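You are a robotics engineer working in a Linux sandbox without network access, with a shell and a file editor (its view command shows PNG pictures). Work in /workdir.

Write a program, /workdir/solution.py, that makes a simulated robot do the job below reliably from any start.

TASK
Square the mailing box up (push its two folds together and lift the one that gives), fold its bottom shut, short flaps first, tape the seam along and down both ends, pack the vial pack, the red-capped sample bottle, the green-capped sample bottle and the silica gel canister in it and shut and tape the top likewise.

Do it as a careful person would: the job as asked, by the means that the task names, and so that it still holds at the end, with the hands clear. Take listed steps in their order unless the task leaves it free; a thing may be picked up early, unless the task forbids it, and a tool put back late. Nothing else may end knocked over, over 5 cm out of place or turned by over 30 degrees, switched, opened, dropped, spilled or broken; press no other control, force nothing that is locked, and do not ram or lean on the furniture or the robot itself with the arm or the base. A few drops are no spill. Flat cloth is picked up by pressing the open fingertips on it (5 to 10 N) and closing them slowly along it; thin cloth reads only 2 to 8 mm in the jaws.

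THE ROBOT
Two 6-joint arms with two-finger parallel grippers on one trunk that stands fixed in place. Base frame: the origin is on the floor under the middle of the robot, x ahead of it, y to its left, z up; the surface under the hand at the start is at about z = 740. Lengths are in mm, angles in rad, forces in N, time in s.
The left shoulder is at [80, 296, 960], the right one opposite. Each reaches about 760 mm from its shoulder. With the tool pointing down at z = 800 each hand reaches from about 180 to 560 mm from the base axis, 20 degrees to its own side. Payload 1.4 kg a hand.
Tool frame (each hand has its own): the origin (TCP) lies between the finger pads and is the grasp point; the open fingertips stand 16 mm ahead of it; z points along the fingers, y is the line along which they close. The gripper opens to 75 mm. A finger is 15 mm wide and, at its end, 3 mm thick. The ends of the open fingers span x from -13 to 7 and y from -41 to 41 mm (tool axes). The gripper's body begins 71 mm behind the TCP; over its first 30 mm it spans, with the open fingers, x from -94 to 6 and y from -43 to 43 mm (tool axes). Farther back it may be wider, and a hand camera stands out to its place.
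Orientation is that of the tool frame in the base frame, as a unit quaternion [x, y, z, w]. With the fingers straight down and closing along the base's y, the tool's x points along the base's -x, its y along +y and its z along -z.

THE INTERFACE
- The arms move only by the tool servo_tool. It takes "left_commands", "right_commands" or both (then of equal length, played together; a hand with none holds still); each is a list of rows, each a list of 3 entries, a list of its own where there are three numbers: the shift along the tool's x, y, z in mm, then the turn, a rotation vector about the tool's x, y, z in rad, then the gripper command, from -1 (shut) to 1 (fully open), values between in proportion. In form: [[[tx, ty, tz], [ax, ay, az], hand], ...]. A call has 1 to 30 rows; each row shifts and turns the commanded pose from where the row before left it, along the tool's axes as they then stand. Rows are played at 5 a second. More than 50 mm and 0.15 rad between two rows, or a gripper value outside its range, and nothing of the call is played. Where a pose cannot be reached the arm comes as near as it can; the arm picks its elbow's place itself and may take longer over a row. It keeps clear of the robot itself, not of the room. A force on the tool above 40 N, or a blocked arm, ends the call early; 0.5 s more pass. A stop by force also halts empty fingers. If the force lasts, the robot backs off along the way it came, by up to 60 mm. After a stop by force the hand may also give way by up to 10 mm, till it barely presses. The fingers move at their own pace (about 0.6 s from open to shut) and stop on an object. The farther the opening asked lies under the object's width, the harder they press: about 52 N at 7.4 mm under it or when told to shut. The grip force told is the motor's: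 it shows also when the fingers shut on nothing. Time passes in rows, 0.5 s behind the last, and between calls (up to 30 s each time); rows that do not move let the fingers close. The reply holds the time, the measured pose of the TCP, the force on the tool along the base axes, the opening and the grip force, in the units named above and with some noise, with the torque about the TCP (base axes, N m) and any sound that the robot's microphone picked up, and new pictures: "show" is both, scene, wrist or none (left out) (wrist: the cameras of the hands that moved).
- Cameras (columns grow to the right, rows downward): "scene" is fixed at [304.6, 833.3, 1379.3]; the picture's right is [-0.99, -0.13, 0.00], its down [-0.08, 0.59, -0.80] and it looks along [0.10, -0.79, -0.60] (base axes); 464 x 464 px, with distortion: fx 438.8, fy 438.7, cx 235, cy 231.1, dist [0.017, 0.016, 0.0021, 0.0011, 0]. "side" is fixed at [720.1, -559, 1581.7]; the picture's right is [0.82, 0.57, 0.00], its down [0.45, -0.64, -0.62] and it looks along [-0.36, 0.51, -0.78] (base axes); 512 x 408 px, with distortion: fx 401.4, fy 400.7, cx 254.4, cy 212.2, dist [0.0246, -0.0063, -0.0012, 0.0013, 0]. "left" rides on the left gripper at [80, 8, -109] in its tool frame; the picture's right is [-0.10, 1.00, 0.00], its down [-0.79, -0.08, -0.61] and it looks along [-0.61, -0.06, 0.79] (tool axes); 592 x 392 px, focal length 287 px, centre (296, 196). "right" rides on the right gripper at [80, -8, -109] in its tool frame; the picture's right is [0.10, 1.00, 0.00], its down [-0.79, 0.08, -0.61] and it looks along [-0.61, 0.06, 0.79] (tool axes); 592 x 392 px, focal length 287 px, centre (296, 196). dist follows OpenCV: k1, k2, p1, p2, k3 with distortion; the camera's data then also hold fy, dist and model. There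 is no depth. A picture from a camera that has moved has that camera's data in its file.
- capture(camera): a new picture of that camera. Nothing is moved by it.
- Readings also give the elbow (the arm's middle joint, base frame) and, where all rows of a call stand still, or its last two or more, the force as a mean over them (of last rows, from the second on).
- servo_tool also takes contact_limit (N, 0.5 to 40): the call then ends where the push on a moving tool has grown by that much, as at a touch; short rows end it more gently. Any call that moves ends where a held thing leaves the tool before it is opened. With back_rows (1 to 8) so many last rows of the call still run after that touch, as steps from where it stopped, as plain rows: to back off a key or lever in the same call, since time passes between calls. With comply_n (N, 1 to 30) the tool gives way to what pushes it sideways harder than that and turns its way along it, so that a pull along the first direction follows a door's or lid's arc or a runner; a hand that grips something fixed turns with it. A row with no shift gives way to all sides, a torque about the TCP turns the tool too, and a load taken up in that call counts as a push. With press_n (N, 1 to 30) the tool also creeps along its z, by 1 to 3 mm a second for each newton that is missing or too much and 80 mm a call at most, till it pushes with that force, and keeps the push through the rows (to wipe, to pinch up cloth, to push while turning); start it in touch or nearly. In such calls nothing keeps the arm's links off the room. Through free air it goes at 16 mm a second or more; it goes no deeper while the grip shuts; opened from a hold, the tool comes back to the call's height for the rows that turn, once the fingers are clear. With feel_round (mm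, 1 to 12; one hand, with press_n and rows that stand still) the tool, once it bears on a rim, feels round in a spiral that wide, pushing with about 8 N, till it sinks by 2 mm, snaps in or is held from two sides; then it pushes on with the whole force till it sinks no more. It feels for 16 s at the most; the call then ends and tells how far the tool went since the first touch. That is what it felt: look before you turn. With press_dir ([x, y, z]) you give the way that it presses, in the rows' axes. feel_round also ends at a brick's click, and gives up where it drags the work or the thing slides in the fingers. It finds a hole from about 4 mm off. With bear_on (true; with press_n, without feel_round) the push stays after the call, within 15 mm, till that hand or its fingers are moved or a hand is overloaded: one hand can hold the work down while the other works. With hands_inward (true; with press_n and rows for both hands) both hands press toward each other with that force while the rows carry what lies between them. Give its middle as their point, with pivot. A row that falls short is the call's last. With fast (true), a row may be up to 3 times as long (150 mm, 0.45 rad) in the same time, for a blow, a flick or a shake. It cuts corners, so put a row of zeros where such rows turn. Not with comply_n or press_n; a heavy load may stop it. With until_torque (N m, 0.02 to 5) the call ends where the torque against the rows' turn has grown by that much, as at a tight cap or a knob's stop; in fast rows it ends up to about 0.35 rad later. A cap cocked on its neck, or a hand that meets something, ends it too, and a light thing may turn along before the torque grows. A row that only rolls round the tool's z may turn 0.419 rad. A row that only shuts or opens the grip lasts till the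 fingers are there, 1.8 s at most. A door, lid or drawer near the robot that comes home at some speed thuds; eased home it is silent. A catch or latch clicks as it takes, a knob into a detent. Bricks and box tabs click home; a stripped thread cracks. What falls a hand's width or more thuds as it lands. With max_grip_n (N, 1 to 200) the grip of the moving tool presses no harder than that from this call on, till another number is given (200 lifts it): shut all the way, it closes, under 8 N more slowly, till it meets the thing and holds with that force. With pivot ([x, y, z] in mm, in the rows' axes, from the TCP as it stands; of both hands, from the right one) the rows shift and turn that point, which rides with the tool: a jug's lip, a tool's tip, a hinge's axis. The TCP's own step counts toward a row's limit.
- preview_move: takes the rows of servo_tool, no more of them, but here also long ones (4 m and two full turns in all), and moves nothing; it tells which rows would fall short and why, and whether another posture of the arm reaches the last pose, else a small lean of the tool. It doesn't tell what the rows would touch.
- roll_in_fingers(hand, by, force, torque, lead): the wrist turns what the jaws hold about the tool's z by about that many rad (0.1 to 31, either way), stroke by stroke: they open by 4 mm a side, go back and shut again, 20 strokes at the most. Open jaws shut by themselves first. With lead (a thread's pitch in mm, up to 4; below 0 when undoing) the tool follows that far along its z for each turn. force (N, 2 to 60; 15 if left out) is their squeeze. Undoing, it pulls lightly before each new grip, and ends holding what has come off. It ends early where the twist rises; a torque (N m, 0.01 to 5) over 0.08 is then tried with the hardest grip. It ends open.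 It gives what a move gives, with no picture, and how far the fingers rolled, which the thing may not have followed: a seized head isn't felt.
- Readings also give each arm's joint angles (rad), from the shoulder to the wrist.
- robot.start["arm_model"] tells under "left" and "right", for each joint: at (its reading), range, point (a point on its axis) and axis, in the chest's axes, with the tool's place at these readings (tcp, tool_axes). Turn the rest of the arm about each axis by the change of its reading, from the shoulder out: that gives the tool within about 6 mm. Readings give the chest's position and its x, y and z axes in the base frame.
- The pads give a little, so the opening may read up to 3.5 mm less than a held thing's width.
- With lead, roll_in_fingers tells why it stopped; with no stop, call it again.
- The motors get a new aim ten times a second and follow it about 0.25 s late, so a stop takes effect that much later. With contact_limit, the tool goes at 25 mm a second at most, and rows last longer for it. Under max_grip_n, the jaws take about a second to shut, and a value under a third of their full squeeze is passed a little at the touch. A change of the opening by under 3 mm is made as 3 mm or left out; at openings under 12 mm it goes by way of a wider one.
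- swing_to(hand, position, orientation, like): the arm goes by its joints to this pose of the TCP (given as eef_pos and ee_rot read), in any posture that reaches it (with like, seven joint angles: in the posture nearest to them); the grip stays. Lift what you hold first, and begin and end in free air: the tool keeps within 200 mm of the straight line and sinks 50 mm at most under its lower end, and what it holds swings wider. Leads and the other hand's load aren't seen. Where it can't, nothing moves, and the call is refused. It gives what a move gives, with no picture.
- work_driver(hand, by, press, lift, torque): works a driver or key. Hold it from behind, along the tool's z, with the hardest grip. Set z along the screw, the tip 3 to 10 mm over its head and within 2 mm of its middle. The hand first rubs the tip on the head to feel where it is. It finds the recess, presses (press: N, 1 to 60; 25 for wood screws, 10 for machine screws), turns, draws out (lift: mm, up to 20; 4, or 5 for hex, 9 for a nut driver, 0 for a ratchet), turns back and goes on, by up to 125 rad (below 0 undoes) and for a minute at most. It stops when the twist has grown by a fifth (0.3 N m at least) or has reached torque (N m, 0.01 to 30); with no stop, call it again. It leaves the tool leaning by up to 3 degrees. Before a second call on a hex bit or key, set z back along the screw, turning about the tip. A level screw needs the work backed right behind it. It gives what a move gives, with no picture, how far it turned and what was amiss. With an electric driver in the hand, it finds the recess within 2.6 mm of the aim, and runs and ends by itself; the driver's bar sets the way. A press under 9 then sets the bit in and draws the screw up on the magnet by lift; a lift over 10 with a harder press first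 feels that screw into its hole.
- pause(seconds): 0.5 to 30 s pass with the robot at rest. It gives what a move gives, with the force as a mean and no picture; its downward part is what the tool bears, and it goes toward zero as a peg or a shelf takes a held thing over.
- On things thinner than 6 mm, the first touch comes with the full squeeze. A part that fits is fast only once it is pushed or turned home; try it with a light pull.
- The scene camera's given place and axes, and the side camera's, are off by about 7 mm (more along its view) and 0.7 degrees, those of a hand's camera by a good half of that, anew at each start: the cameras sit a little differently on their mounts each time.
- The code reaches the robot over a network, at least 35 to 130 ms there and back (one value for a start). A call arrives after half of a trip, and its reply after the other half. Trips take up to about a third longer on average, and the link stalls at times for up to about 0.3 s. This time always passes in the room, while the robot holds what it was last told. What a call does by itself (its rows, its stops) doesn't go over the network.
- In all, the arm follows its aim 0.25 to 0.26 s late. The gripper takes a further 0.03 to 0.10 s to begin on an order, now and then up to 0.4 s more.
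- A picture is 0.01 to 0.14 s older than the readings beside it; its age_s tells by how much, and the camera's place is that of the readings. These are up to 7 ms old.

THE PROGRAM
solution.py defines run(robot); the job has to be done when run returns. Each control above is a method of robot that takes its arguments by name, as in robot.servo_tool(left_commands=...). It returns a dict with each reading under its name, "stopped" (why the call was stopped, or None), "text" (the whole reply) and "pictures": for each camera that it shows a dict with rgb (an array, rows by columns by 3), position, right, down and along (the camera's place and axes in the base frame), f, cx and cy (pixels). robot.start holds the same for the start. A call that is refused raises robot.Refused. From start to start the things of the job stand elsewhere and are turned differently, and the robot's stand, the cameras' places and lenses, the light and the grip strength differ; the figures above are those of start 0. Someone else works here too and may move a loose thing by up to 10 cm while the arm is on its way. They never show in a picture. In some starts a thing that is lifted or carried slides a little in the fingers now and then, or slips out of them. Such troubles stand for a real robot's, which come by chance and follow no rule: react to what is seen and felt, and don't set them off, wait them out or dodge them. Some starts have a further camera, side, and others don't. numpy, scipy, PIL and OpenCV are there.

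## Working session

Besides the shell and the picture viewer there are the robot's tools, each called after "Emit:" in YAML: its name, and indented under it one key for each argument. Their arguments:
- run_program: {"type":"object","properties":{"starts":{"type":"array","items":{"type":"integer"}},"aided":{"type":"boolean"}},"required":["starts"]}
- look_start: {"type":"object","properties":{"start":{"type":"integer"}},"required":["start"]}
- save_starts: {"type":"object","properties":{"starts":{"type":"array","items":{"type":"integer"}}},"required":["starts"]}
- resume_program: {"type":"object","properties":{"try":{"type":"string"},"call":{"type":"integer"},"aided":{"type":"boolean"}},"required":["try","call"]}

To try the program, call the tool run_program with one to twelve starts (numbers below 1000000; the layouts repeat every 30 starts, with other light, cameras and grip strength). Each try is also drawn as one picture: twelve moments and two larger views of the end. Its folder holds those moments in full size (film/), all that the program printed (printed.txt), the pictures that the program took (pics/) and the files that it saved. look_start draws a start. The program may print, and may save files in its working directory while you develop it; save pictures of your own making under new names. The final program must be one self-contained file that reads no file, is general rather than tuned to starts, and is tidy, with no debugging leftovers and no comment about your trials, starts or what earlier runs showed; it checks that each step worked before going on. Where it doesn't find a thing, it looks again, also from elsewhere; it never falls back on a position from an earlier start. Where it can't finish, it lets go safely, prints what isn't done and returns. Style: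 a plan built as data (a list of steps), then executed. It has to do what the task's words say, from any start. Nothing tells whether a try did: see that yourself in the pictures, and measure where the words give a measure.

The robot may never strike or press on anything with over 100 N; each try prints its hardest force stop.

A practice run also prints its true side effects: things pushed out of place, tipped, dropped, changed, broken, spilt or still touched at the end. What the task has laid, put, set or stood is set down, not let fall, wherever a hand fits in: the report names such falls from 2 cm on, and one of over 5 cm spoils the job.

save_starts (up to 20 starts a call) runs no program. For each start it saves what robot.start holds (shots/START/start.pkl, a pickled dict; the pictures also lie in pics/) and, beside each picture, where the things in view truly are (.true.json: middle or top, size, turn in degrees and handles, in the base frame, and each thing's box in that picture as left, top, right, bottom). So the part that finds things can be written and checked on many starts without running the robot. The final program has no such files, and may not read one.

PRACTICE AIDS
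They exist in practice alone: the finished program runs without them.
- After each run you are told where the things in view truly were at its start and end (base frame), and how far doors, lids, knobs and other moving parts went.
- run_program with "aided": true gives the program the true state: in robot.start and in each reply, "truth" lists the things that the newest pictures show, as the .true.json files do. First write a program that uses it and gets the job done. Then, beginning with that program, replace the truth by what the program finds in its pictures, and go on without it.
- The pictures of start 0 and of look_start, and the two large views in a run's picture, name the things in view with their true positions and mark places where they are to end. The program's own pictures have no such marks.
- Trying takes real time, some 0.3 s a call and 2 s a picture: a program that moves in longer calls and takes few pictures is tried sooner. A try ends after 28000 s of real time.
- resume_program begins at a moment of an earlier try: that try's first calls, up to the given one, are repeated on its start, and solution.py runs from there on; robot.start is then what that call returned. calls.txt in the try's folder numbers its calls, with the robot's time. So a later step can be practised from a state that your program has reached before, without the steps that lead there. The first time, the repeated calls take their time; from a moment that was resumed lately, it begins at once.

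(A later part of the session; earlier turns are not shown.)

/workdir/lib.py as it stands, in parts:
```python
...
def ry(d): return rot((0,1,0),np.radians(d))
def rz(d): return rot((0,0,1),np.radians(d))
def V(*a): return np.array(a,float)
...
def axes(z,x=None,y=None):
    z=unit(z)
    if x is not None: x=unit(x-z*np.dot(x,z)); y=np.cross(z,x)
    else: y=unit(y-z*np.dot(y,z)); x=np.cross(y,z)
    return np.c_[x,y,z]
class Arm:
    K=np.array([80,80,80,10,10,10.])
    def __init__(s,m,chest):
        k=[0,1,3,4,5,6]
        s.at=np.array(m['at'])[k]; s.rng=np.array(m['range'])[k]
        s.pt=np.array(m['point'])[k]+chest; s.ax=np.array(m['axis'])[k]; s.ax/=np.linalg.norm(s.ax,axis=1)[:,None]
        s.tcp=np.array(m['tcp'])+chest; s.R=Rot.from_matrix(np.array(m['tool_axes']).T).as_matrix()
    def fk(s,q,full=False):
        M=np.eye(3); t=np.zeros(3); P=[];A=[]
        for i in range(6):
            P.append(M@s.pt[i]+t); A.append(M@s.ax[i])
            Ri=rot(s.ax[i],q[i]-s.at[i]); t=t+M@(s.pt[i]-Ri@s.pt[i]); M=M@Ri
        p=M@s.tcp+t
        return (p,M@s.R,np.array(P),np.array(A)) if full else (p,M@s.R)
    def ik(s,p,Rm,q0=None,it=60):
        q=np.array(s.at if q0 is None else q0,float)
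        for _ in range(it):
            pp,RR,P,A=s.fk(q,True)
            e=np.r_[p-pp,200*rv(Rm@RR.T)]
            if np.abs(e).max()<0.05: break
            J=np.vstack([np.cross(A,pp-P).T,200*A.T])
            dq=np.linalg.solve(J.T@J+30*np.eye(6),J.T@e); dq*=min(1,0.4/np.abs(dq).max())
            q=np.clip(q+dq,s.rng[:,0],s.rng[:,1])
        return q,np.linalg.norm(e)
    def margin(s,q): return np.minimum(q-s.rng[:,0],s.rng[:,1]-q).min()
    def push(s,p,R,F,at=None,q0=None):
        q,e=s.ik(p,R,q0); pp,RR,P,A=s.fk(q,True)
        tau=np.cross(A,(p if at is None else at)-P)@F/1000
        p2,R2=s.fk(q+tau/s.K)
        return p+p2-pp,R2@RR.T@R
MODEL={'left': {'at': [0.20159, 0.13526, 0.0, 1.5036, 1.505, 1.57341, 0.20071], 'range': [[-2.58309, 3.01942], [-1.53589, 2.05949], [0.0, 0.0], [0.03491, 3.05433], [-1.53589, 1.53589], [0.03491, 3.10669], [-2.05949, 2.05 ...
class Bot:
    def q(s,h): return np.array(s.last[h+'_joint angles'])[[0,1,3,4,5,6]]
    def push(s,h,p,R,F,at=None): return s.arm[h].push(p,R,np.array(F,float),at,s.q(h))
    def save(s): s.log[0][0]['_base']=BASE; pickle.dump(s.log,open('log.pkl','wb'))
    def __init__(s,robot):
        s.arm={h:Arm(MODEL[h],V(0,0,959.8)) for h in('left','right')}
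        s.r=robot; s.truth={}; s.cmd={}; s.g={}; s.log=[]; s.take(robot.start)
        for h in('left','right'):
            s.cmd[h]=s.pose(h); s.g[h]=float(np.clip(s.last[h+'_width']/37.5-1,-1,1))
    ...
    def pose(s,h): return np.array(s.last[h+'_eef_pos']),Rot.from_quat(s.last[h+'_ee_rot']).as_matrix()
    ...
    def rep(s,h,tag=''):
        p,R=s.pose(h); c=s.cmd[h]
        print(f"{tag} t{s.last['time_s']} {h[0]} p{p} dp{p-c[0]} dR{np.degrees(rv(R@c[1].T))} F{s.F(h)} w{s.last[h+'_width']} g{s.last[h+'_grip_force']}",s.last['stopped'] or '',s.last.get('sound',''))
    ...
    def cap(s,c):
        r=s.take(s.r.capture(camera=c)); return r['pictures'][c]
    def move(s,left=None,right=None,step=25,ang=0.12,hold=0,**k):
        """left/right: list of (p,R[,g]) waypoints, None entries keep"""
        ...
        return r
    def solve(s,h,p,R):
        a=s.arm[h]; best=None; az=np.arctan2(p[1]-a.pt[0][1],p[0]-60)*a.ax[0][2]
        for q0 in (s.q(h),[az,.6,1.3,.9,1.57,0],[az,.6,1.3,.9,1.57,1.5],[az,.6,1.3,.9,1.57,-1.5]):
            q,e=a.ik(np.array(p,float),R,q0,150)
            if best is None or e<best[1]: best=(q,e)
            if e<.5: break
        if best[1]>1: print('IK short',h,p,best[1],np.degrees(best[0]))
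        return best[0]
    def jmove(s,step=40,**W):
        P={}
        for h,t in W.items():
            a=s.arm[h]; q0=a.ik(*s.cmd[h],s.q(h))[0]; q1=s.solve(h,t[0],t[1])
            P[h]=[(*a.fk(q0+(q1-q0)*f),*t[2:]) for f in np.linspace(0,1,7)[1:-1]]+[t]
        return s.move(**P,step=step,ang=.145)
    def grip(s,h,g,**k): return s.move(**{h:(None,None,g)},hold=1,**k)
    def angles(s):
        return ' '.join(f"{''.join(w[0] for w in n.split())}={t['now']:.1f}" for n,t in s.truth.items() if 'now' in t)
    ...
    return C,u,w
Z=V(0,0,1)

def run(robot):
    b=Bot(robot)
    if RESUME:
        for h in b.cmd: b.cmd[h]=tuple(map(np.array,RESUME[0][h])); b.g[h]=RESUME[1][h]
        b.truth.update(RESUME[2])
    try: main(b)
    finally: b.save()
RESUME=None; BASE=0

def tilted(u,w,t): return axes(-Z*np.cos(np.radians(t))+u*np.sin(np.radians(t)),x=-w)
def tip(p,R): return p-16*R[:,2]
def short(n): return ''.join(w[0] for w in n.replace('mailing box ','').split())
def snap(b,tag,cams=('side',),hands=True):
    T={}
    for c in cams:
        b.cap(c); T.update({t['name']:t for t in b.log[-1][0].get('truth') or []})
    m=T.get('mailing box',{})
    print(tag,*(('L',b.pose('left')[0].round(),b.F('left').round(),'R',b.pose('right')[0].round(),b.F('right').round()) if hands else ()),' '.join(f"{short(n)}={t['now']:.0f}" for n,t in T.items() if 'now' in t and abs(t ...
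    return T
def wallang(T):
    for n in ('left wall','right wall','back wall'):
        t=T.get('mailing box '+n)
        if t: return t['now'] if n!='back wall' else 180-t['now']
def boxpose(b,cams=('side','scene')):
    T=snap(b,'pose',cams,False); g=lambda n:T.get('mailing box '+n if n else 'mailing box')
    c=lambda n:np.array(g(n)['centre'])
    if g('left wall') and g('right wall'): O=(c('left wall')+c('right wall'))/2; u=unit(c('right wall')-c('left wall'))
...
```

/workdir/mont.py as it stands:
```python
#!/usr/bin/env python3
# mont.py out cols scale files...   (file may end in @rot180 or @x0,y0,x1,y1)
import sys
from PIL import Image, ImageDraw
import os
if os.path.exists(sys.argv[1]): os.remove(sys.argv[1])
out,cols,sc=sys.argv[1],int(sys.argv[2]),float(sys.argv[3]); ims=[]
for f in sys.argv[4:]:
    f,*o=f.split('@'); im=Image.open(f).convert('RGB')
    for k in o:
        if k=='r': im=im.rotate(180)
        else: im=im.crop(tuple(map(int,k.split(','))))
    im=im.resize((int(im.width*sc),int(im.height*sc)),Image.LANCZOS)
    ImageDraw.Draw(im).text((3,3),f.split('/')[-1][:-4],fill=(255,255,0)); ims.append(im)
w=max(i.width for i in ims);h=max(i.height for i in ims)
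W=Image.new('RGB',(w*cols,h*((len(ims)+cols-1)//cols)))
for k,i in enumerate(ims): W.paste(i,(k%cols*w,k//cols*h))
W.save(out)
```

```bash
cd /workdir; cp lib.py lib_old.py; python3 - <<'E'
s=open('lib.py').read()
a=s.index('class Arm:'); b=s.index('class Bot:')
new='''Z=V(0,0,1)
def cross(a,b): return np.array([a[1]*b[2]-a[2]*b[1],a[2]*b[0]-a[0]*b[2],a[0]*b[1]-a[1]*b[0]])
class Arm:
    """q = azimuth, shoulder, elbow, wrist pitch, wrist yaw, roll"""
    K=np.array([80,80,80,10,10,10.]); LO=np.radians([-148,-88,2,-88,-88,-118]); HI=np.radians([148,118,175,88,88,118])
    L1=264.; L2=np.hypot(245,60); BEND=np.arctan2(60,245)
    def __init__(s,base): s.base=base
    def fk(s,q,full=False):
        r=V(np.cos(q[0]),np.sin(q[0]),0); l=V(-r[1],r[0],0); way=lambda a:r*np.cos(a)-Z*np.sin(a)
        S=s.base+20*r; E=S+s.L1*way(q[1]-np.pi/2); a=q[1]+q[2]-np.pi/2; J=E+s.L2*way(a-s.BEND); f=way(a+q[3]); W=J+74*f
        x0=way(a+q[3]+np.pi/2); z=f*np.cos(q[4])+l*np.sin(q[4]); x=x0*np.cos(q[5])+cross(z,x0)*np.sin(q[5])
        p=W+166.3*z+44*x; R=np.array([x,cross(z,x),z]).T
        return (p,R,np.array([s.base,S,E,J,W,W]),np.array([Z,l,l,l,-x0,z])) if full else (p,R)
    def ik(s,p,R):
        x,z=R[:,0],R[:,2]; W=p-166.3*z-44*x-s.base; az=np.arctan2(W[1],W[0]); r=V(np.cos(az),np.sin(az),0); l=V(-r[1],r[0],0)
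        ph=np.arctan2(-z[2],z@r); x0=-r*np.sin(ph)-Z*np.cos(ph); a,h=W@r-20-74*np.cos(ph),W[2]+74*np.sin(ph); d=np.hypot(a,h); over=max(0,d-s.L1-s.L2)
        ac=lambda c:np.arccos(min(1,max(-1,c)))
        q2=np.arctan2(a,h)-ac((s.L1**2+d*d-s.L2**2)/(2*s.L1*d)); q3=ac((d*d-s.L1**2-s.L2**2)/(2*s.L1*s.L2))+s.BEND
        return V(az,q2,q3,ph-q2-q3+np.pi/2,np.arcsin(min(1,max(-1,z@l))),np.arctan2(cross(x0,x)@z,x0@x)),over
    def room(s,p,R):
        q,over=s.ik(p,R)
        return -over if over else np.degrees(min((q-s.LO).min(),(s.HI-q).min(),q[2]-s.BEND))
    def push(s,p,R,F,at=None,M=None):
        q,e=s.ik(p,R); pp,RR,P,A=s.fk(q,True)
        tau=np.cross(A,(p if at is None else at)-P)@F/1000+(0 if M is None else A@M)
        p2,R2=s.fk(q+tau/s.K)
        return p+p2-pp,R2@RR.T@R
'''
s=s[:a]+new+s[b:]
s=s.replace("s.arm[h].push(p,R,np.array(F,float),at,s.q(h))","s.arm[h].push(p,R,np.array(F,float),at)")
s=s.replace("s.arm={h:Arm(MODEL[h],V(0,0,959.8)) for h in('left','right')}","s.arm={'left':Arm(V(60,300,959.8)),'right':Arm(V(60,-300,959.8))}")
a=s.index('    def solve('); b=s.index('    def grip(')
s=s[:a]+'''    def jmove(s,step=40,**W):
        P={}
        for h,t in W.items():
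            a=s.arm[h]; q0=a.ik(*s.cmd[h])[0]; q1=a.ik(t[0],t[1])[0]
            if a.room(t[0],t[1])<0: print('IK short',h,t[0],a.room(t[0],t[1]),np.degrees(q1))
            P[h]=[(*a.fk(q0+(q1-q0)*f),*t[2:]) for f in np.linspace(0,1,7)[1:-1]]+[t]
        return s.move(**P,step=step,ang=.145)
'''+s[b:]
open('lib.py','w').write(s)
E
python3 - <<'E'
import lib,lib_old,numpy as np
from lib import *
for h,y in(('left',300),('right',-300)):
    A=lib_old.Arm(lib_old.MODEL[h],V(0,0,959.8)); B=Arm(V(60,y,959.8))
    for k in range(4):
        q=A.at+np.random.uniform(-.5,.5,6); p,R=A.fk(q); q2,o=B.ik(p,R); p2,R2=B.fk(q2)
        F=np.random.uniform(-10,10,3)
        print(np.degrees(q),np.degrees(q2),p2-p,np.abs(R2-R).max().round(4),A.push(p,R,F,q0=q)[0]-B.push(p,R,F)[0])
E
```

```text
[ 22.2   1.1  87.9  99.7 113.4 -11.7] [-22.2   1.1  87.9  99.8  23.4  11.7] [ 0.  0. -0.] 0.0 [0. 0. 0.]
[  9.   15.6  74.4  96.4 111.2  -5.7] [-9.  15.6 74.4 96.4 21.2  5.7] [-0.  0. -0.] 0.0 [-0.  0.  0.]
[11.  12.7 99.5 82.8 67.6 -8.9] [-11.   12.7  99.5  82.8 -22.4   8.9] [ 0. -0. -0.] 0.0 [-0. -0.  0.]
[-12.5 -19.   83.2 112.   85.9  10.7] [ 12.5 -19.   83.2 112.   -4.1 -10.7] [ 0. -0. -0.] 0.0 [ 0.  0. -0.]
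[ 15.3  -8.1  53.6  53.8 103.8  37.2] [ 15.3  -8.1  53.6  53.8 -13.8  37.2] [0. 0. 0.] 0.0 [0. 0. 0.]
[ 14.6   6.5 108.5  92.5 106.   24.3] [ 14.6   6.5 108.5  92.5 -16.   24.3] [0. 0. 0.] 0.0 [ 0.  0. -0.]
[39.8 38.5 88.3 85.6 75.4 36.6] [39.8 38.5 88.3 85.6 14.6 36.6] [0. 0. 0.] 0.0 [ 0.  0. -0.]
[ 32.8  25.7  83.3  70.2 103.5  61.1] [ 32.8  25.7  83.3  70.2 -13.5  61.1] [-0.  0. -0.] 0.0 [ 0. -0. -0.]
```

```bash
cd /workdir; cat > exp/gun.py <<'E'
def gunR(d,lam):
    l=np.radians(lam); X=-Z*np.cos(l)-d*np.sin(l); Y=-d*np.cos(l)+Z*np.sin(l); return np.c_[X,Y,np.cross(X,Y)]
def gtool(gx,flip,gam=0,gz=0):
    g=np.radians(gam); return V(gx,-17,gz),axes(V(np.sin(g),0,-np.cos(g)),x=V(1 if flip else -1,0,0))
def gunpose(b,cams=('right',)):
    for c in cams: b.cap(c)
    g=b.truth['blue tape gun']; print('gun',{k:v for k,v in g.items() if k not in('name','box')}); return np.array(g['centre']),rz(g['yaw'])
def flipgun(b,gx=-62):
    b.jmove(right=(V(430,-400,900),D,1)); c,G=gunpose(b); t,T=gtool(-70,0)
    b.move(right=[(c+G@t+60*Z,G@T),(c+G@t,G@T)],step=15); b.grip('right',-1); b.rep('right')
    G2=rz(70); c2=V(480,-400,769)-G2@V(35,7.5,0)
    b.move(right=[(c+G@t+70*Z,G@T),(c2+G2@t+70*Z,G2@T)],step=15); b.rep('right')
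    b.move(right=(c2+G2@t,G2@T),step=8,hold=1); b.rep('right'); b.grip('right',1)
    b.move(right=(c2+G2@t+100*Z,G2@T)); c,G=gunpose(b); t,T=gtool(gx,1)
    b.jmove(right=(c+G@t+70*Z,G@T)); b.move(right=(c+G@t,G@T),step=15); b.grip('right',-1); b.rep('right'); gunpose(b)
    b.move(right=(c+G@t+150*Z,G@T),step=15); b.rep('right'); gunpose(b,('side','right'))
    return t,T
ROLLER=V(141.5,-50.5,0)
def gp(roller,d,lam,t,T):
    G=gunR(d,lam); return roller+G@(t-ROLLER),G@T
E
cat exp/gun.py > exp/e8.py; cat >> exp/e8.py <<'E'
def main(b):
    t,T=flipgun(b); d=rz(135)@V(1,0,0)
    b.jmove(right=(V(450,-350,1050),rz(30)@ry(-60)@D))
    b.jmove(right=gp(V(510,-190,800),d,15,t,T)); b.rep('right')
    b.jmove(left=(V(560,40,830),rz(-110)@ry(-45)@D,1))
    for c in('left','side','scene','right'): b.cap(c)
    print(b.truth['blue tape gun'])
E
./mk exp/e8.py; python3 - <<'E'
from lib import *
A=Arm(V(60,300,959.8))
for p,R in ((V(560,40,830),rz(-110)@ry(-45)@D),(V(480,60,830),rz(-80)@ry(-45)@D)): print(A.room(p,R))
E
```

```text
-32.35027491178806
50.65612156502948
```

Emit:
run_program:
  starts: [0]
  aided: true

```text
start 0: the program ran to its end; ended at 41 s after 23 calls; force stops 0; side effects: post gun is still touched; picture: runs/013_start0/film.png
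truly, at the start (base frame, mm): mailing box middle [427.0, 32.0, 742.0], turned -87.0 degrees; vial pack middle [358.0, 258.0, 759.0], turned -87.0 degrees; mailing box inside top [383.0, 30.0, 828.0], turned -87.0 degrees; red-capped sample bottle middle [301.0, -331.0, 775.0], turned -74.0 degrees; green-capped sample bottle middle [554.0, 244.0, 775.0], turned 61.0 degrees; silica gel canister middle [598.0, 375.0, 761.0], turned -93.0 degrees; mailing box back bottom flap middle [341.0, -142.0, 752.0], turned to 0.0 degrees (shut 90.0, open 0.0); mailing box right bottom flap middle [347.0, -177.0, 745.0], turned to -0.0 degrees (shut 90.0, open 0.0); mailing box back wall middle [435.0, -138.0, 752.0], turned to 178.0 degrees (shut 90.0, open 0.0); mailing box right wall middle [437.0, -173.0, 745.0], turned to 2.0 degrees (shut 90.0, open 0.0); mailing box front bottom flap middle [333.0, 28.0, 742.0], turned to 0.0 degrees (shut 90.0, open 0.0); mailing box left bottom flap middle [336.0, 63.0, 749.0], turned to 0.0 degrees (shut 90.0, open 0.0); mailing box left wall middle [426.0, 67.0, 749.0], turned to 2.0 degrees (shut 90.0, open 0.0); mailing box back top flap middle [529.0, -133.0, 752.0], turned to 0.0 degrees (shut 90.0, open 0.0); mailing box right top flap middle [527.0, -169.0, 745.0], turned to -0.0 degrees (shut 90.0, open 0.0); mailing box front top flap middle [521.0, 36.0, 742.0], turned to 0.0 degrees (shut 90.0, open 0.0)
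truly, at the end (base frame, mm): mailing box middle [427.0, 32.0, 742.0], turned -87.0 degrees; vial pack middle [358.0, 258.0, 759.0], turned -87.0 degrees; mailing box inside top [383.0, 30.0, 829.0], turned -87.0 degrees; red-capped sample bottle middle [301.0, -331.0, 775.0], turned -74.0 degrees; green-capped sample bottle middle [554.0, 244.0, 775.0], turned 61.0 degrees; silica gel canister middle [598.0, 375.0, 761.0], turned -93.0 degrees; blue tape gun middle [506.0, -199.0, 912.0], turned -96.0 degrees; mailing box left top flap middle [515.0, 71.0, 749.0], turned to 0.0 degrees (shut 90.0, open 0.0); mailing box front top flap middle [521.0, 36.0, 742.0], turned to 0.0 degrees (shut 90.0, open 0.0); mailing box left wall middle [426.0, 67.0, 749.0], turned to 2.0 degrees (shut 90.0, open 0.0); mailing box left bottom flap middle [336.0, 63.0, 749.0], turned to 0.0 degrees (shut 90.0, open 0.0); mailing box back top flap middle [529.0, -133.0, 752.0], turned to 0.0 degrees (shut 90.0, open 0.0); mailing box right top flap middle [527.0, -169.0, 745.0], turned to -0.0 degrees (shut 90.0, open 0.0); mailing box back wall middle [435.0, -138.0, 752.0], turned to 178.0 degrees (shut 90.0, open 0.0); mailing box right wall middle [437.0, -173.0, 745.0], turned to 2.0 degrees (shut 90.0, open 0.0); mailing box front bottom flap middle [333.0, 28.0, 742.0], turned to 0.0 degrees (shut 90.0, open 0.0)
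truly, parts that move: mailing box back bottom flap turns from 90 (shut) to 0 (open) degrees: 0 at the start, 0 to 0 on the way, 0 at the end; mailing box right bottom flap turns from 90 (shut) to 0 (open) degrees: -0 at the start, -0 to -0 on the way, -0 at the end; mailing box back wall turns from 90 (shut) to 0 (open) degrees: 178 at the start, 178 to 178 on the way, 178 at the end; mailing box right wall turns from 90 (shut) to 0 (open) degrees: 2 at the start, 2 to 2 on the way, 2 at the end; mailing box front bottom flap turns from 90 (shut) to 0 (open) degrees: 0 at the start, 0 to 0 on the way, 0 at the end; mailing box left bottom flap turns from 90 (shut) to 0 (open) degrees: 0 at the start, 0 to 0 on the way, 0 at the end; mailing box left wall turns from 90 (shut) to 0 (open) degrees: 2 at the start, 2 to 2 on the way, 2 at the end; mailing box back top flap turns from 90 (shut) to 0 (open) degrees: 0 at the start, 0 to 0 on the way, 0 at the end
gun {'centre': [522.0, -384.0, 769.0], 'size': [307.0, 125.0, 58.0], 'yaw': -16.0, 'tilt': 0, 'foot_top_z': [740.0, 798.0], 'handles': [[427.0, -374.0, 769.0]]}
 t7.3 r p[ 449.7 -381.4  770.5] dp[-0.3 -0.4  1.5] dR[-0.1 -0.1 -0.1] F[-0.6 -0.7  2.1] w21.9 g51.7  
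 t11.5 r p[ 460.9 -507.5  825.1] dp[ -6.2  -0.5 -13.9] dR[-0.2  1.9 -0.2] F[-2.1  0.6 -5.6] w21.8 g51.9  
 t14.1 r p[ 470.4 -506.5  772.5] dp[3.3 0.5 3.5] dR[ 0.1 -0.8  0. ] F[-1.4 -0.7  0. ] w21.8 g52.1  
gun {'centre': [483.0, -431.0, 769.0], 'size': [307.0, 125.0, 58.0], 'yaw': 69.0, 'tilt': 0, 'foot_top_z': [740.0, 798.0], 'handles': [[466.0, -524.0, 769.0]]}
 t26.6 r p[ 478.2 -495.   771.8] dp[ 1.5 -0.   2.8] dR[-0.2 -0.4  0.4] F[ 1.5 -0.8  1.1] w21.9 g52.1  
gun {'centre': [483.0, -431.0, 770.0], 'size': [307.0, 125.0, 58.0], 'yaw': 69.0, 'tilt': 1, 'foot_top_z': [739.0, 800.0], 'handles': [[466.0, -524.0, 769.0]]}
 t29.3 r p[ 475.1 -498.5  904.7] dp[ -1.6  -3.5 -14.3] dR[-1.2  1.7 -0. ] F[-6.4  3.7 -6.7] w21.8 g52.4  
gun {'centre': [481.0, -437.0, 900.0], 'size': [307.0, 125.0, 58.0], 'yaw': 69.0, 'tilt': 4, 'foot_top_z': [861.0, 939.0], 'handles': [[463.0, -530.0, 903.0]]}
 t36.2 r p[ 487.8 -176.8  976.1] dp[ -7.8  -1.2 -29.1] dR[ 0.   7.  -0.7] F[ 0.2 -0.5 -0.6] w21.8 g51.9  
IK short left [560.  40. 830.] -32.35027491178806 [-18.6  80.3  13.8  87.3 -45.   91.9]
  TXT left hand out of reach, approached as far as the arm can: row 16 (row 16: joint 4 at its end (1 is at the shoulder); short by 18.0 mm and 0.07 rad)
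{'name': 'blue tape gun', 'centre': [506.0, -199.0, 912.0], 'size': [307.0, 125.0, 58.0], 'yaw': -96.0, 'tilt': 82, 'foot_top_z': [750.0, 1075.0], 'handles': [[496.0, -169.0, 1002.0]]}
```

```bash
cd /workdir; ls runs/013_start0/pics | grep png | tail -4 | sed 's#^#runs/013_start0/pics/#' | xargs ./mont.py tmp/m.png 2 1.2; tail -5 runs/013_start0/calls.txt
```

```text
19 40.2 s servo_tool
20 40.3 s capture
21 40.5 s capture
22 40.6 s capture
23 40.7 s capture
```

View /workdir/tmp/m.png

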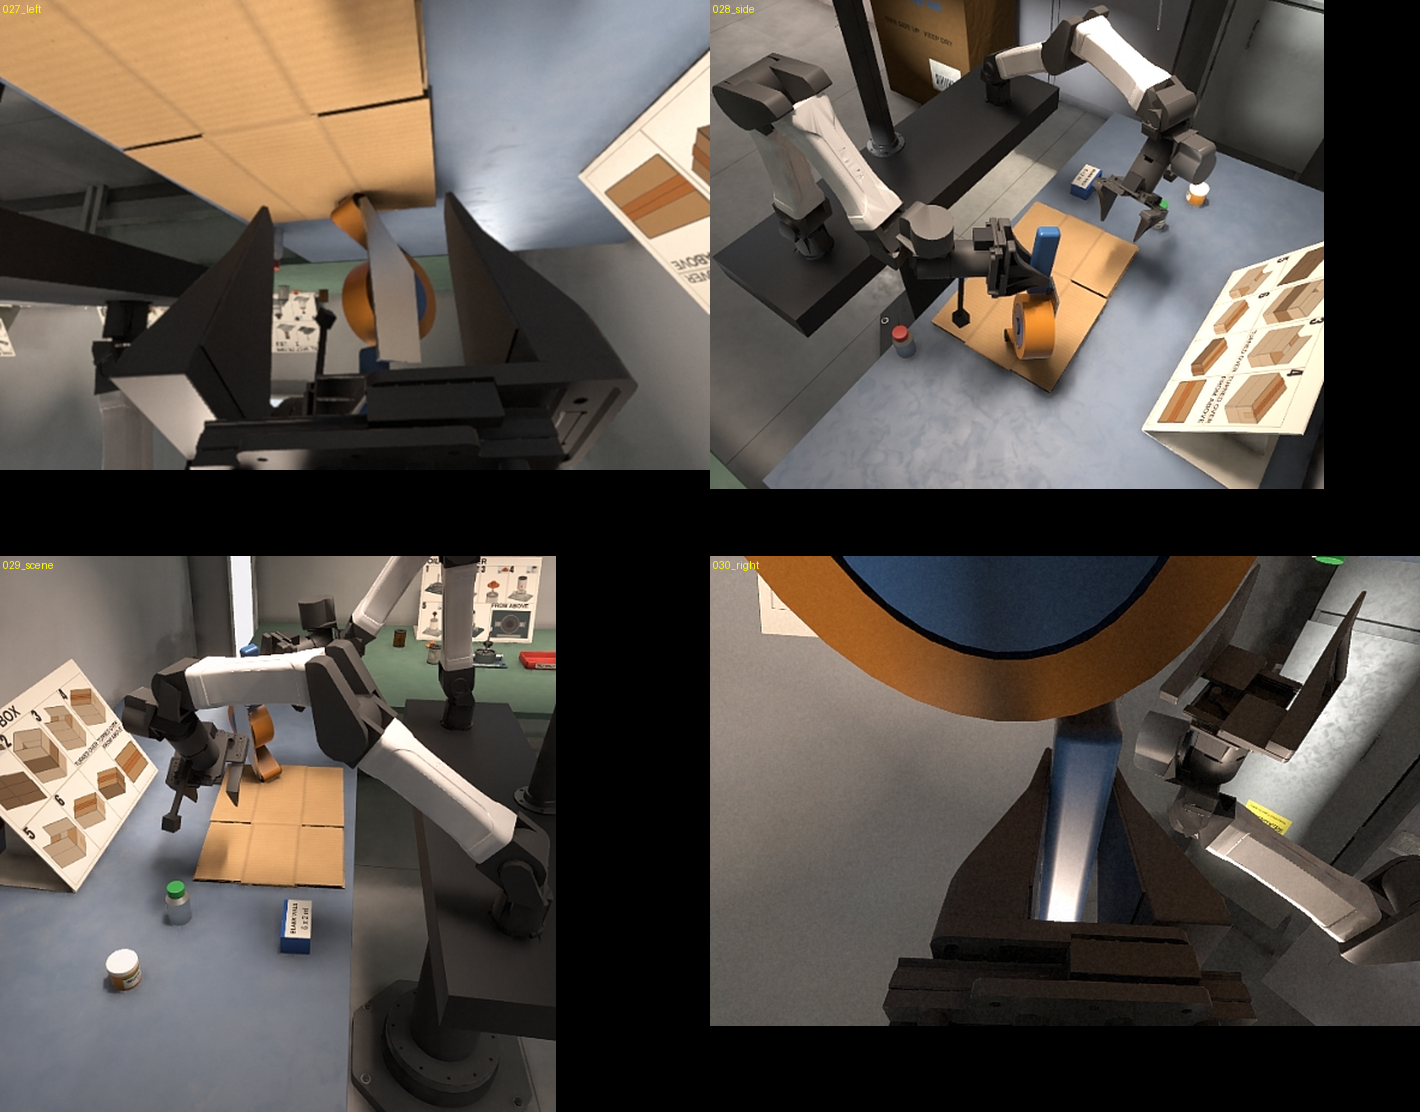

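```bash
cd /workdir; cat >> exp/gun.py <<'E'
def gpush(b,roller,d,lam,t,T,F=V(0,0,0),W=5.3):
    G=gunR(d,lam); p,R=gp(roller,d,lam,t,T); com=roller+G@(V(20,-5,-5)-ROLLER)
    return b.arm['right'].push(p,R,F+W*Z,roller,np.cross(com-roller,W*Z)/1000)
def grep(b,tag,t,T):
    p,R=b.pose('right'); G=R@T.T; n0=len(b.log)
    print(tag,'roller',p+G@(ROLLER-t),'X',G[:,0]*57.3,'F',b.F('right'),'M',b.last['right_ft_torque'],b.last['right_width'],b.last.get('sound',''))
SEEN=set()
def news(b):
    for n,x in b.truth.items():
        if n not in SEEN or 'tape' in n:
            if 'flap' not in n and 'wall' not in n: print('   ',{k:v for k,v in x.items() if k not in('box','handles')})
            SEEN.add(n)
E
cat exp/gun.py > exp/e9.py; cat >> exp/e9.py <<'E'
def main(b):
    t,T=gtool(-62,1); d=rz(135)@V(1,0,0); r0=V(520,-200,766); SEEN.update(b.truth)
    def go(s,z,lam,F,tag,cams=('side',)):
        b.move(right=gpush(b,r0+s*d+z*Z,d,lam,t,T,np.array(F)),step=10,ang=.06,hold=2); grep(b,tag,t,T)
        for c in cams: b.cap(c)
        news(b)
    b.move(left=(V(480,80,830),rz(-90)@ry(-45)@D,1))
    go(0,40,15,0*Z,'up',('side','left'))
    go(0,0,15,-6*Z,'press',('side','left'))
    for s in (40,80,120): go(s,0,15,-6*Z,f's{s}',('side','left'))
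    go(120,50,15,0*Z,'lift',('side','left'))
    go(160,50,15,0*Z,'pull',('side','left','scene'))
E
./mk exp/e9.py 13 19
```

```text
/workdir/runs/013_start0 40.2 19 40.2 s servo_tool
```

Emit:
resume_program:
  try: "runs/013_start0"
  call: 19
  aided: true

```text
start 0: the program ran to its end; ended at 60 s after 23 calls; force stops 0; side effects: post gun is still touched; picture: runs/014_start0/film.png
truly, at the start (base frame, mm): mailing box middle [427.0, 32.0, 742.0], turned -87.0 degrees; vial pack middle [358.0, 258.0, 759.0], turned -87.0 degrees; mailing box inside top [383.0, 30.0, 828.0], turned -87.0 degrees; red-capped sample bottle middle [301.0, -331.0, 775.0], turned -74.0 degrees; green-capped sample bottle middle [554.0, 244.0, 775.0], turned 61.0 degrees; silica gel canister middle [598.0, 375.0, 761.0], turned -93.0 degrees; mailing box back bottom flap middle [341.0, -142.0, 752.0], turned to 0.0 degrees (shut 90.0, open 0.0); mailing box right bottom flap middle [347.0, -177.0, 745.0], turned to -0.0 degrees (shut 90.0, open 0.0); mailing box back wall middle [435.0, -138.0, 752.0], turned to 178.0 degrees (shut 90.0, open 0.0); mailing box right wall middle [437.0, -173.0, 745.0], turned to 2.0 degrees (shut 90.0, open 0.0); mailing box front bottom flap middle [333.0, 28.0, 742.0], turned to 0.0 degrees (shut 90.0, open 0.0); mailing box left bottom flap middle [336.0, 63.0, 749.0], turned to 0.0 degrees (shut 90.0, open 0.0); mailing box left wall middle [426.0, 67.0, 749.0], turned to 2.0 degrees (shut 90.0, open 0.0); mailing box back top flap middle [529.0, -133.0, 752.0], turned to 0.0 degrees (shut 90.0, open 0.0); mailing box right top flap middle [527.0, -169.0, 745.0], turned to -0.0 degrees (shut 90.0, open 0.0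); mailing box front top flap middle [521.0, 36.0, 742.0], turned to 0.0 degrees (shut 90.0, open 0.0)
truly, at the end (base frame, mm): mailing box middle [427.0, 32.0, 742.0], turned -87.0 degrees; vial pack middle [358.0, 258.0, 759.0], turned -87.0 degrees; mailing box inside top [383.0, 30.0, 828.0], turned -87.0 degrees; red-capped sample bottle middle [301.0, -331.0, 775.0], turned -74.0 degrees; green-capped sample bottle middle [554.0, 244.0, 775.0], turned 61.0 degrees; silica gel canister middle [598.0, 375.0, 761.0], turned -93.0 degrees; blue tape gun middle [422.0, -94.0, 969.0], turned -52.0 degrees; mailing box left wall middle [426.0, 67.0, 749.0], turned to 2.0 degrees (shut 90.0, open 0.0); mailing box left top flap middle [515.0, 71.0, 749.0], turned to 0.0 degrees (shut 90.0, open 0.0); mailing box left bottom flap middle [336.0, 63.0, 749.0], turned to 0.0 degrees (shut 90.0, open 0.0); mailing box front top flap middle [521.0, 36.0, 742.0], turned to 0.0 degrees (shut 90.0, open 0.0); mailing box front bottom flap middle [333.0, 28.0, 742.0], turned to -0.0 degrees (shut 90.0, open 0.0); mailing box back wall middle [435.0, -138.0, 752.0], turned to 178.0 degrees (shut 90.0, open 0.0); mailing box back bottom flap middle [341.0, -142.0, 752.0], turned to 0.0 degrees (shut 90.0, open 0.0); mailing box back top flap middle [529.0, -133.0, 751.0], turned to 0.3 degrees (shut 90.0, open 0.0); mailing box right wall middle [437.0, -173.0, 745.0], turned to 2.0 degrees (shut 90.0, open 0.0)
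truly, parts that move: mailing box back bottom flap turns from 90 (shut) to 0 (open) degrees: 0 at the start, 0 to 0 on the way, 0 at the end; mailing box right bottom flap turns from 90 (shut) to 0 (open) degrees: -0 at the start, -0 to -0 on the way, -0 at the end; mailing box back wall turns from 90 (shut) to 0 (open) degrees: 178 at the start, 178 to 178 on the way, 178 at the end; mailing box right wall turns from 90 (shut) to 0 (open) degrees: 2 at the start, 2 to 2 on the way, 2 at the end; mailing box front bottom flap turns from 90 (shut) to 0 (open) degrees: 0 at the start, 0 to 0 on the way, -0 at the end; mailing box left bottom flap turns from 90 (shut) to 0 (open) degrees: 0 at the start, 0 to 0 on the way, 0 at the end; mailing box left wall turns from 90 (shut) to 0 (open) degrees: 2 at the start, 2 to 2 on the way, 2 at the end; mailing box back top flap turns from 90 (shut) to 0 (open) degrees: 0 at the start, 0 to 0.4 on the way, 0.3 at the end
  TXT left hand out of reach, approached as far as the arm can: row 16 (row 16: joint 4 at its end (1 is at the shoulder); short by 18.0 mm and 0.07 rad)
up roller [ 525.3 -199.2  811.9] X [ 11.9 -10.5 -55. ] F [-0.6  0.6 -5.1] M [0.12, 0.13, 0.0] 21.8 
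    {'name': 'blue tape gun', 'centre': [532.0, -205.0, 954.0], 'size': [307.0, 125.0, 58.0], 'yaw': -57.0, 'tilt': 88, 'foot_top_z': [790.0, 1119.0]}
press roller [ 516.8 -197.5  765.7] X [ 10.  -10.1 -55.5] F [0.5 0.2 1.4] M [0.14, 0.12, 0.0] 21.8 
    {'name': 'blue tape gun', 'centre': [530.0, -204.0, 911.0], 'size': [307.0, 125.0, 58.0], 'yaw': -62.0, 'tilt': 87, 'foot_top_z': [746.0, 1075.0]}
s40 roller [ 496.2 -174.1  767.4] X [ 11.  -10.5 -55.3] F [ 1.3 -1.   0.7] M [0.06, 0.07, 0.02] 21.8 
    {'name': 'blue tape gun', 'centre': [507.0, -184.0, 912.0], 'size': [307.0, 125.0, 58.0], 'yaw': -59.0, 'tilt': 87, 'foot_top_z': [747.0, 1076.0]}
s80 roller [ 470.  -144.5  769.4] X [ 11.4 -10.3 -55.2] F [ 1.3 -0.9  0.3] M [-0.02, 0.08, 0.06] 21.8 
    {'name': 'blue tape gun', 'centre': [479.0, -155.0, 913.0], 'size': [307.0, 125.0, 58.0], 'yaw': -58.0, 'tilt': 88, 'foot_top_z': [748.0, 1078.0]}
s120 roller [ 441.5 -115.6  770.9] X [ 11.3 -10.3 -55.2] F [ 0.3 -0.5  0. ] M [-0.01, 0.04, 0.05] 21.8 
    {'name': 'blue tape gun', 'centre': [451.0, -128.0, 914.0], 'size': [307.0, 125.0, 58.0], 'yaw': -59.0, 'tilt': 87, 'foot_top_z': [749.0, 1079.0]}
lift roller [ 444.3 -112.2  826.2] X [ 12.5  -9.8 -55.1] F [ 0.2 -0.7 -4.6] M [0.15, 0.07, 0.0] 21.8 
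    {'name': 'blue tape gun', 'centre': [449.0, -124.0, 966.0], 'size': [307.0, 125.0, 58.0], 'yaw': -55.0, 'tilt': 88, 'foot_top_z': [802.0, 1131.0]}
pull roller [418.1 -80.4 829.8] X [ 12.8  -9.2 -55.1] F [ 4.7  1.8 -4.8] M [0.13, 0.08, 0.01] 21.8 
    {'name': 'blue tape gun', 'centre': [422.0, -95.0, 969.0], 'size': [307.0, 125.0, 58.0], 'yaw': -52.0, 'tilt': 88, 'foot_top_z': [805.0, 1134.0]}
```

```bash
cd /workdir; cat > pic <<'E'
#!/usr/bin/env python3
# pic run cam cols scale [crop] [slice a:b]
import sys,glob,subprocess
d=glob.glob(f'/workdir/runs/{int(sys.argv[1]):03d}_*')[0]; fs=sorted(f for c in sys.argv[2].split(',') for f in glob.glob(d+f'/pics/*_{c}.png') if '/000_' not in f)
crop=sys.argv[5] if len(sys.argv)>5 and sys.argv[5]!='-' else ''
if len(sys.argv)>6: fs=eval(f'fs[{sys.argv[6]}]') if ':' in sys.argv[6] else [fs[int(i)] for i in sys.argv[6].split(',')]
subprocess.run(['/workdir/mont.py','/workdir/tmp/m.png',sys.argv[3],sys.argv[4]]+[f+('@'+crop if crop else '') for f in fs]); print(len(fs))
E
chmod +x pic; ./pic 14 left 4 1.4 150,100,450,320; cp tmp/m.png tmp/m2.png;  ./pic 14 side 4 2 150,130,370,350
```

```text
7
7
```

View /workdir/tmp/m.png

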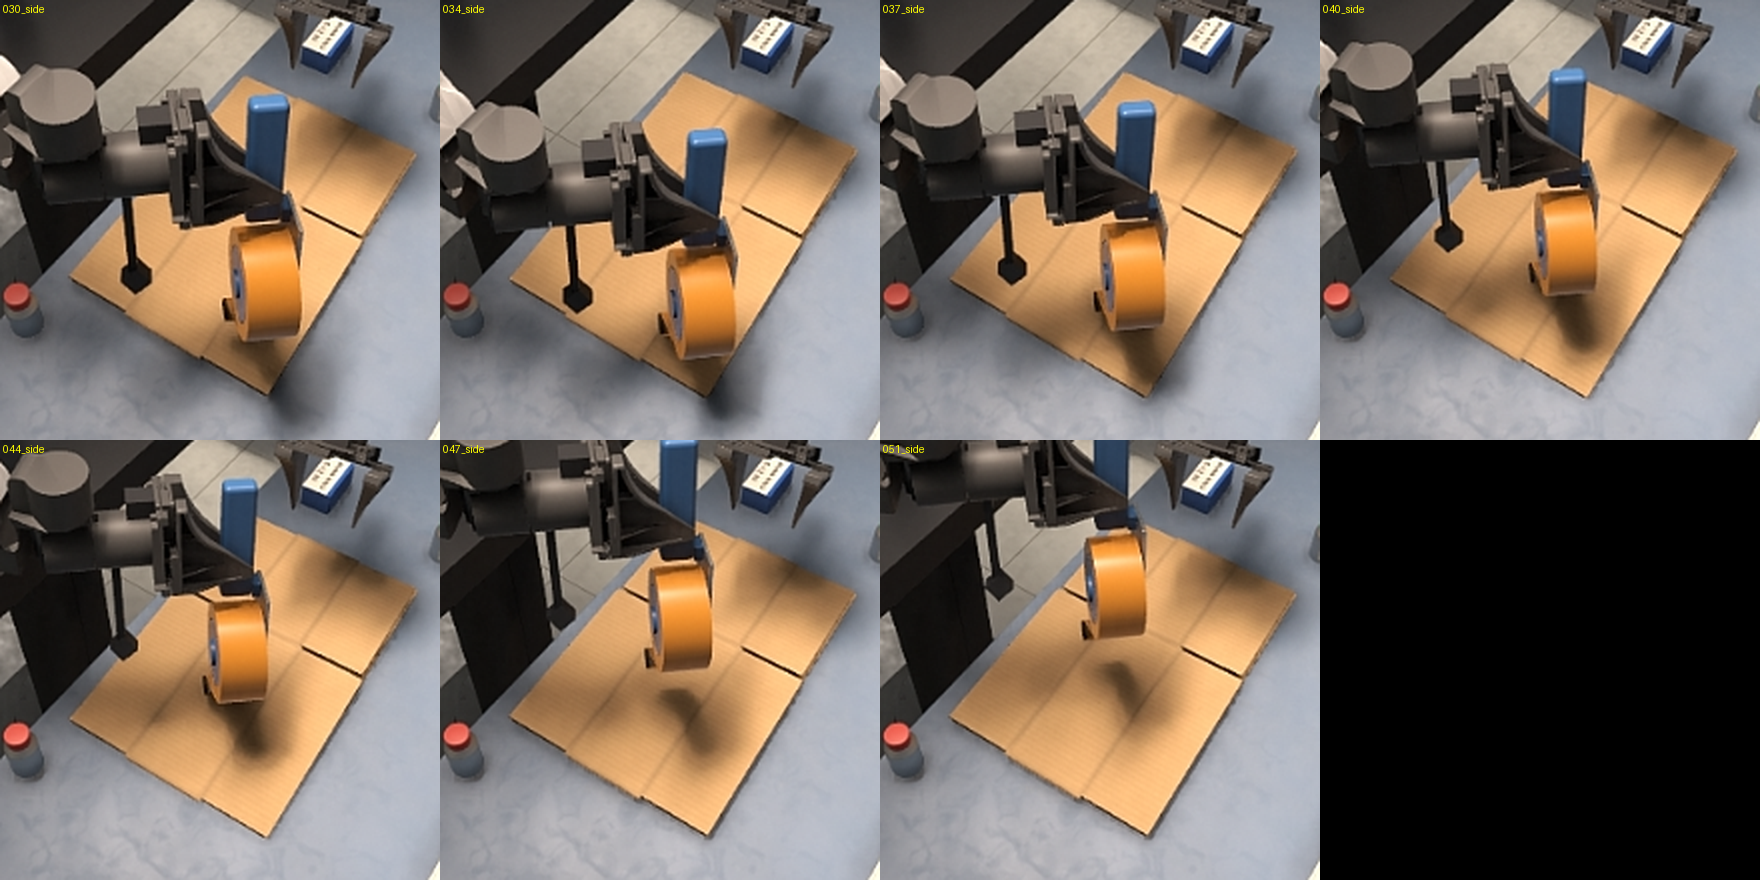

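View /workdir/tmp/m2.png

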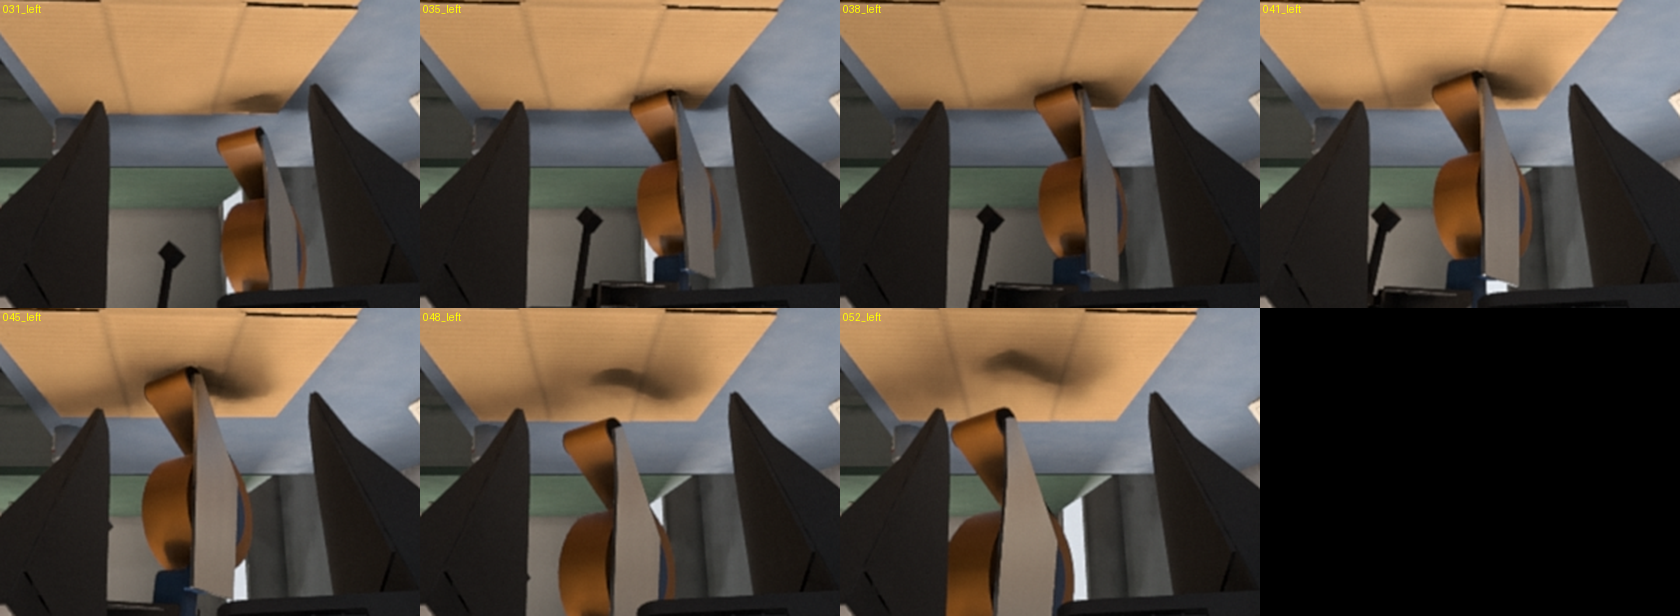

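```bash
cd /workdir; cat exp/gun.py > exp/e9.py; cat >> exp/e9.py <<'E'
def main(b):
    t,T=gtool(-62,1); d=rz(135)@V(1,0,0); r0=V(520,-200,766); SEEN.update(b.truth)
    def go(s,z,lam,F,tag,cams=()):
        b.move(right=gpush(b,r0+s*d+z*Z,d,lam,t,T,np.array(F)),step=10,ang=.06,hold=3); grep(b,tag,t,T)
        for c in cams: b.cap(c)
        if cams: news(b)
    b.move(left=(V(480,140,830),rz(-90)@ry(-45)@D,1))
    for lam,F in ((60,6),(60,16),(35,16),(10,16),(-15,16)):
        go(0,30,lam,0*Z,'up')
        go(0,0,lam,-F*Z,f'press {lam} {F}')
        go(70,0,lam,-F*Z,f'roll',('side','left'))
        go(70,30,lam,0*Z,'lift')
E
./mk exp/e9.py 13 19
```

```text
/workdir/runs/013_start0 40.2 19 40.2 s servo_tool
```

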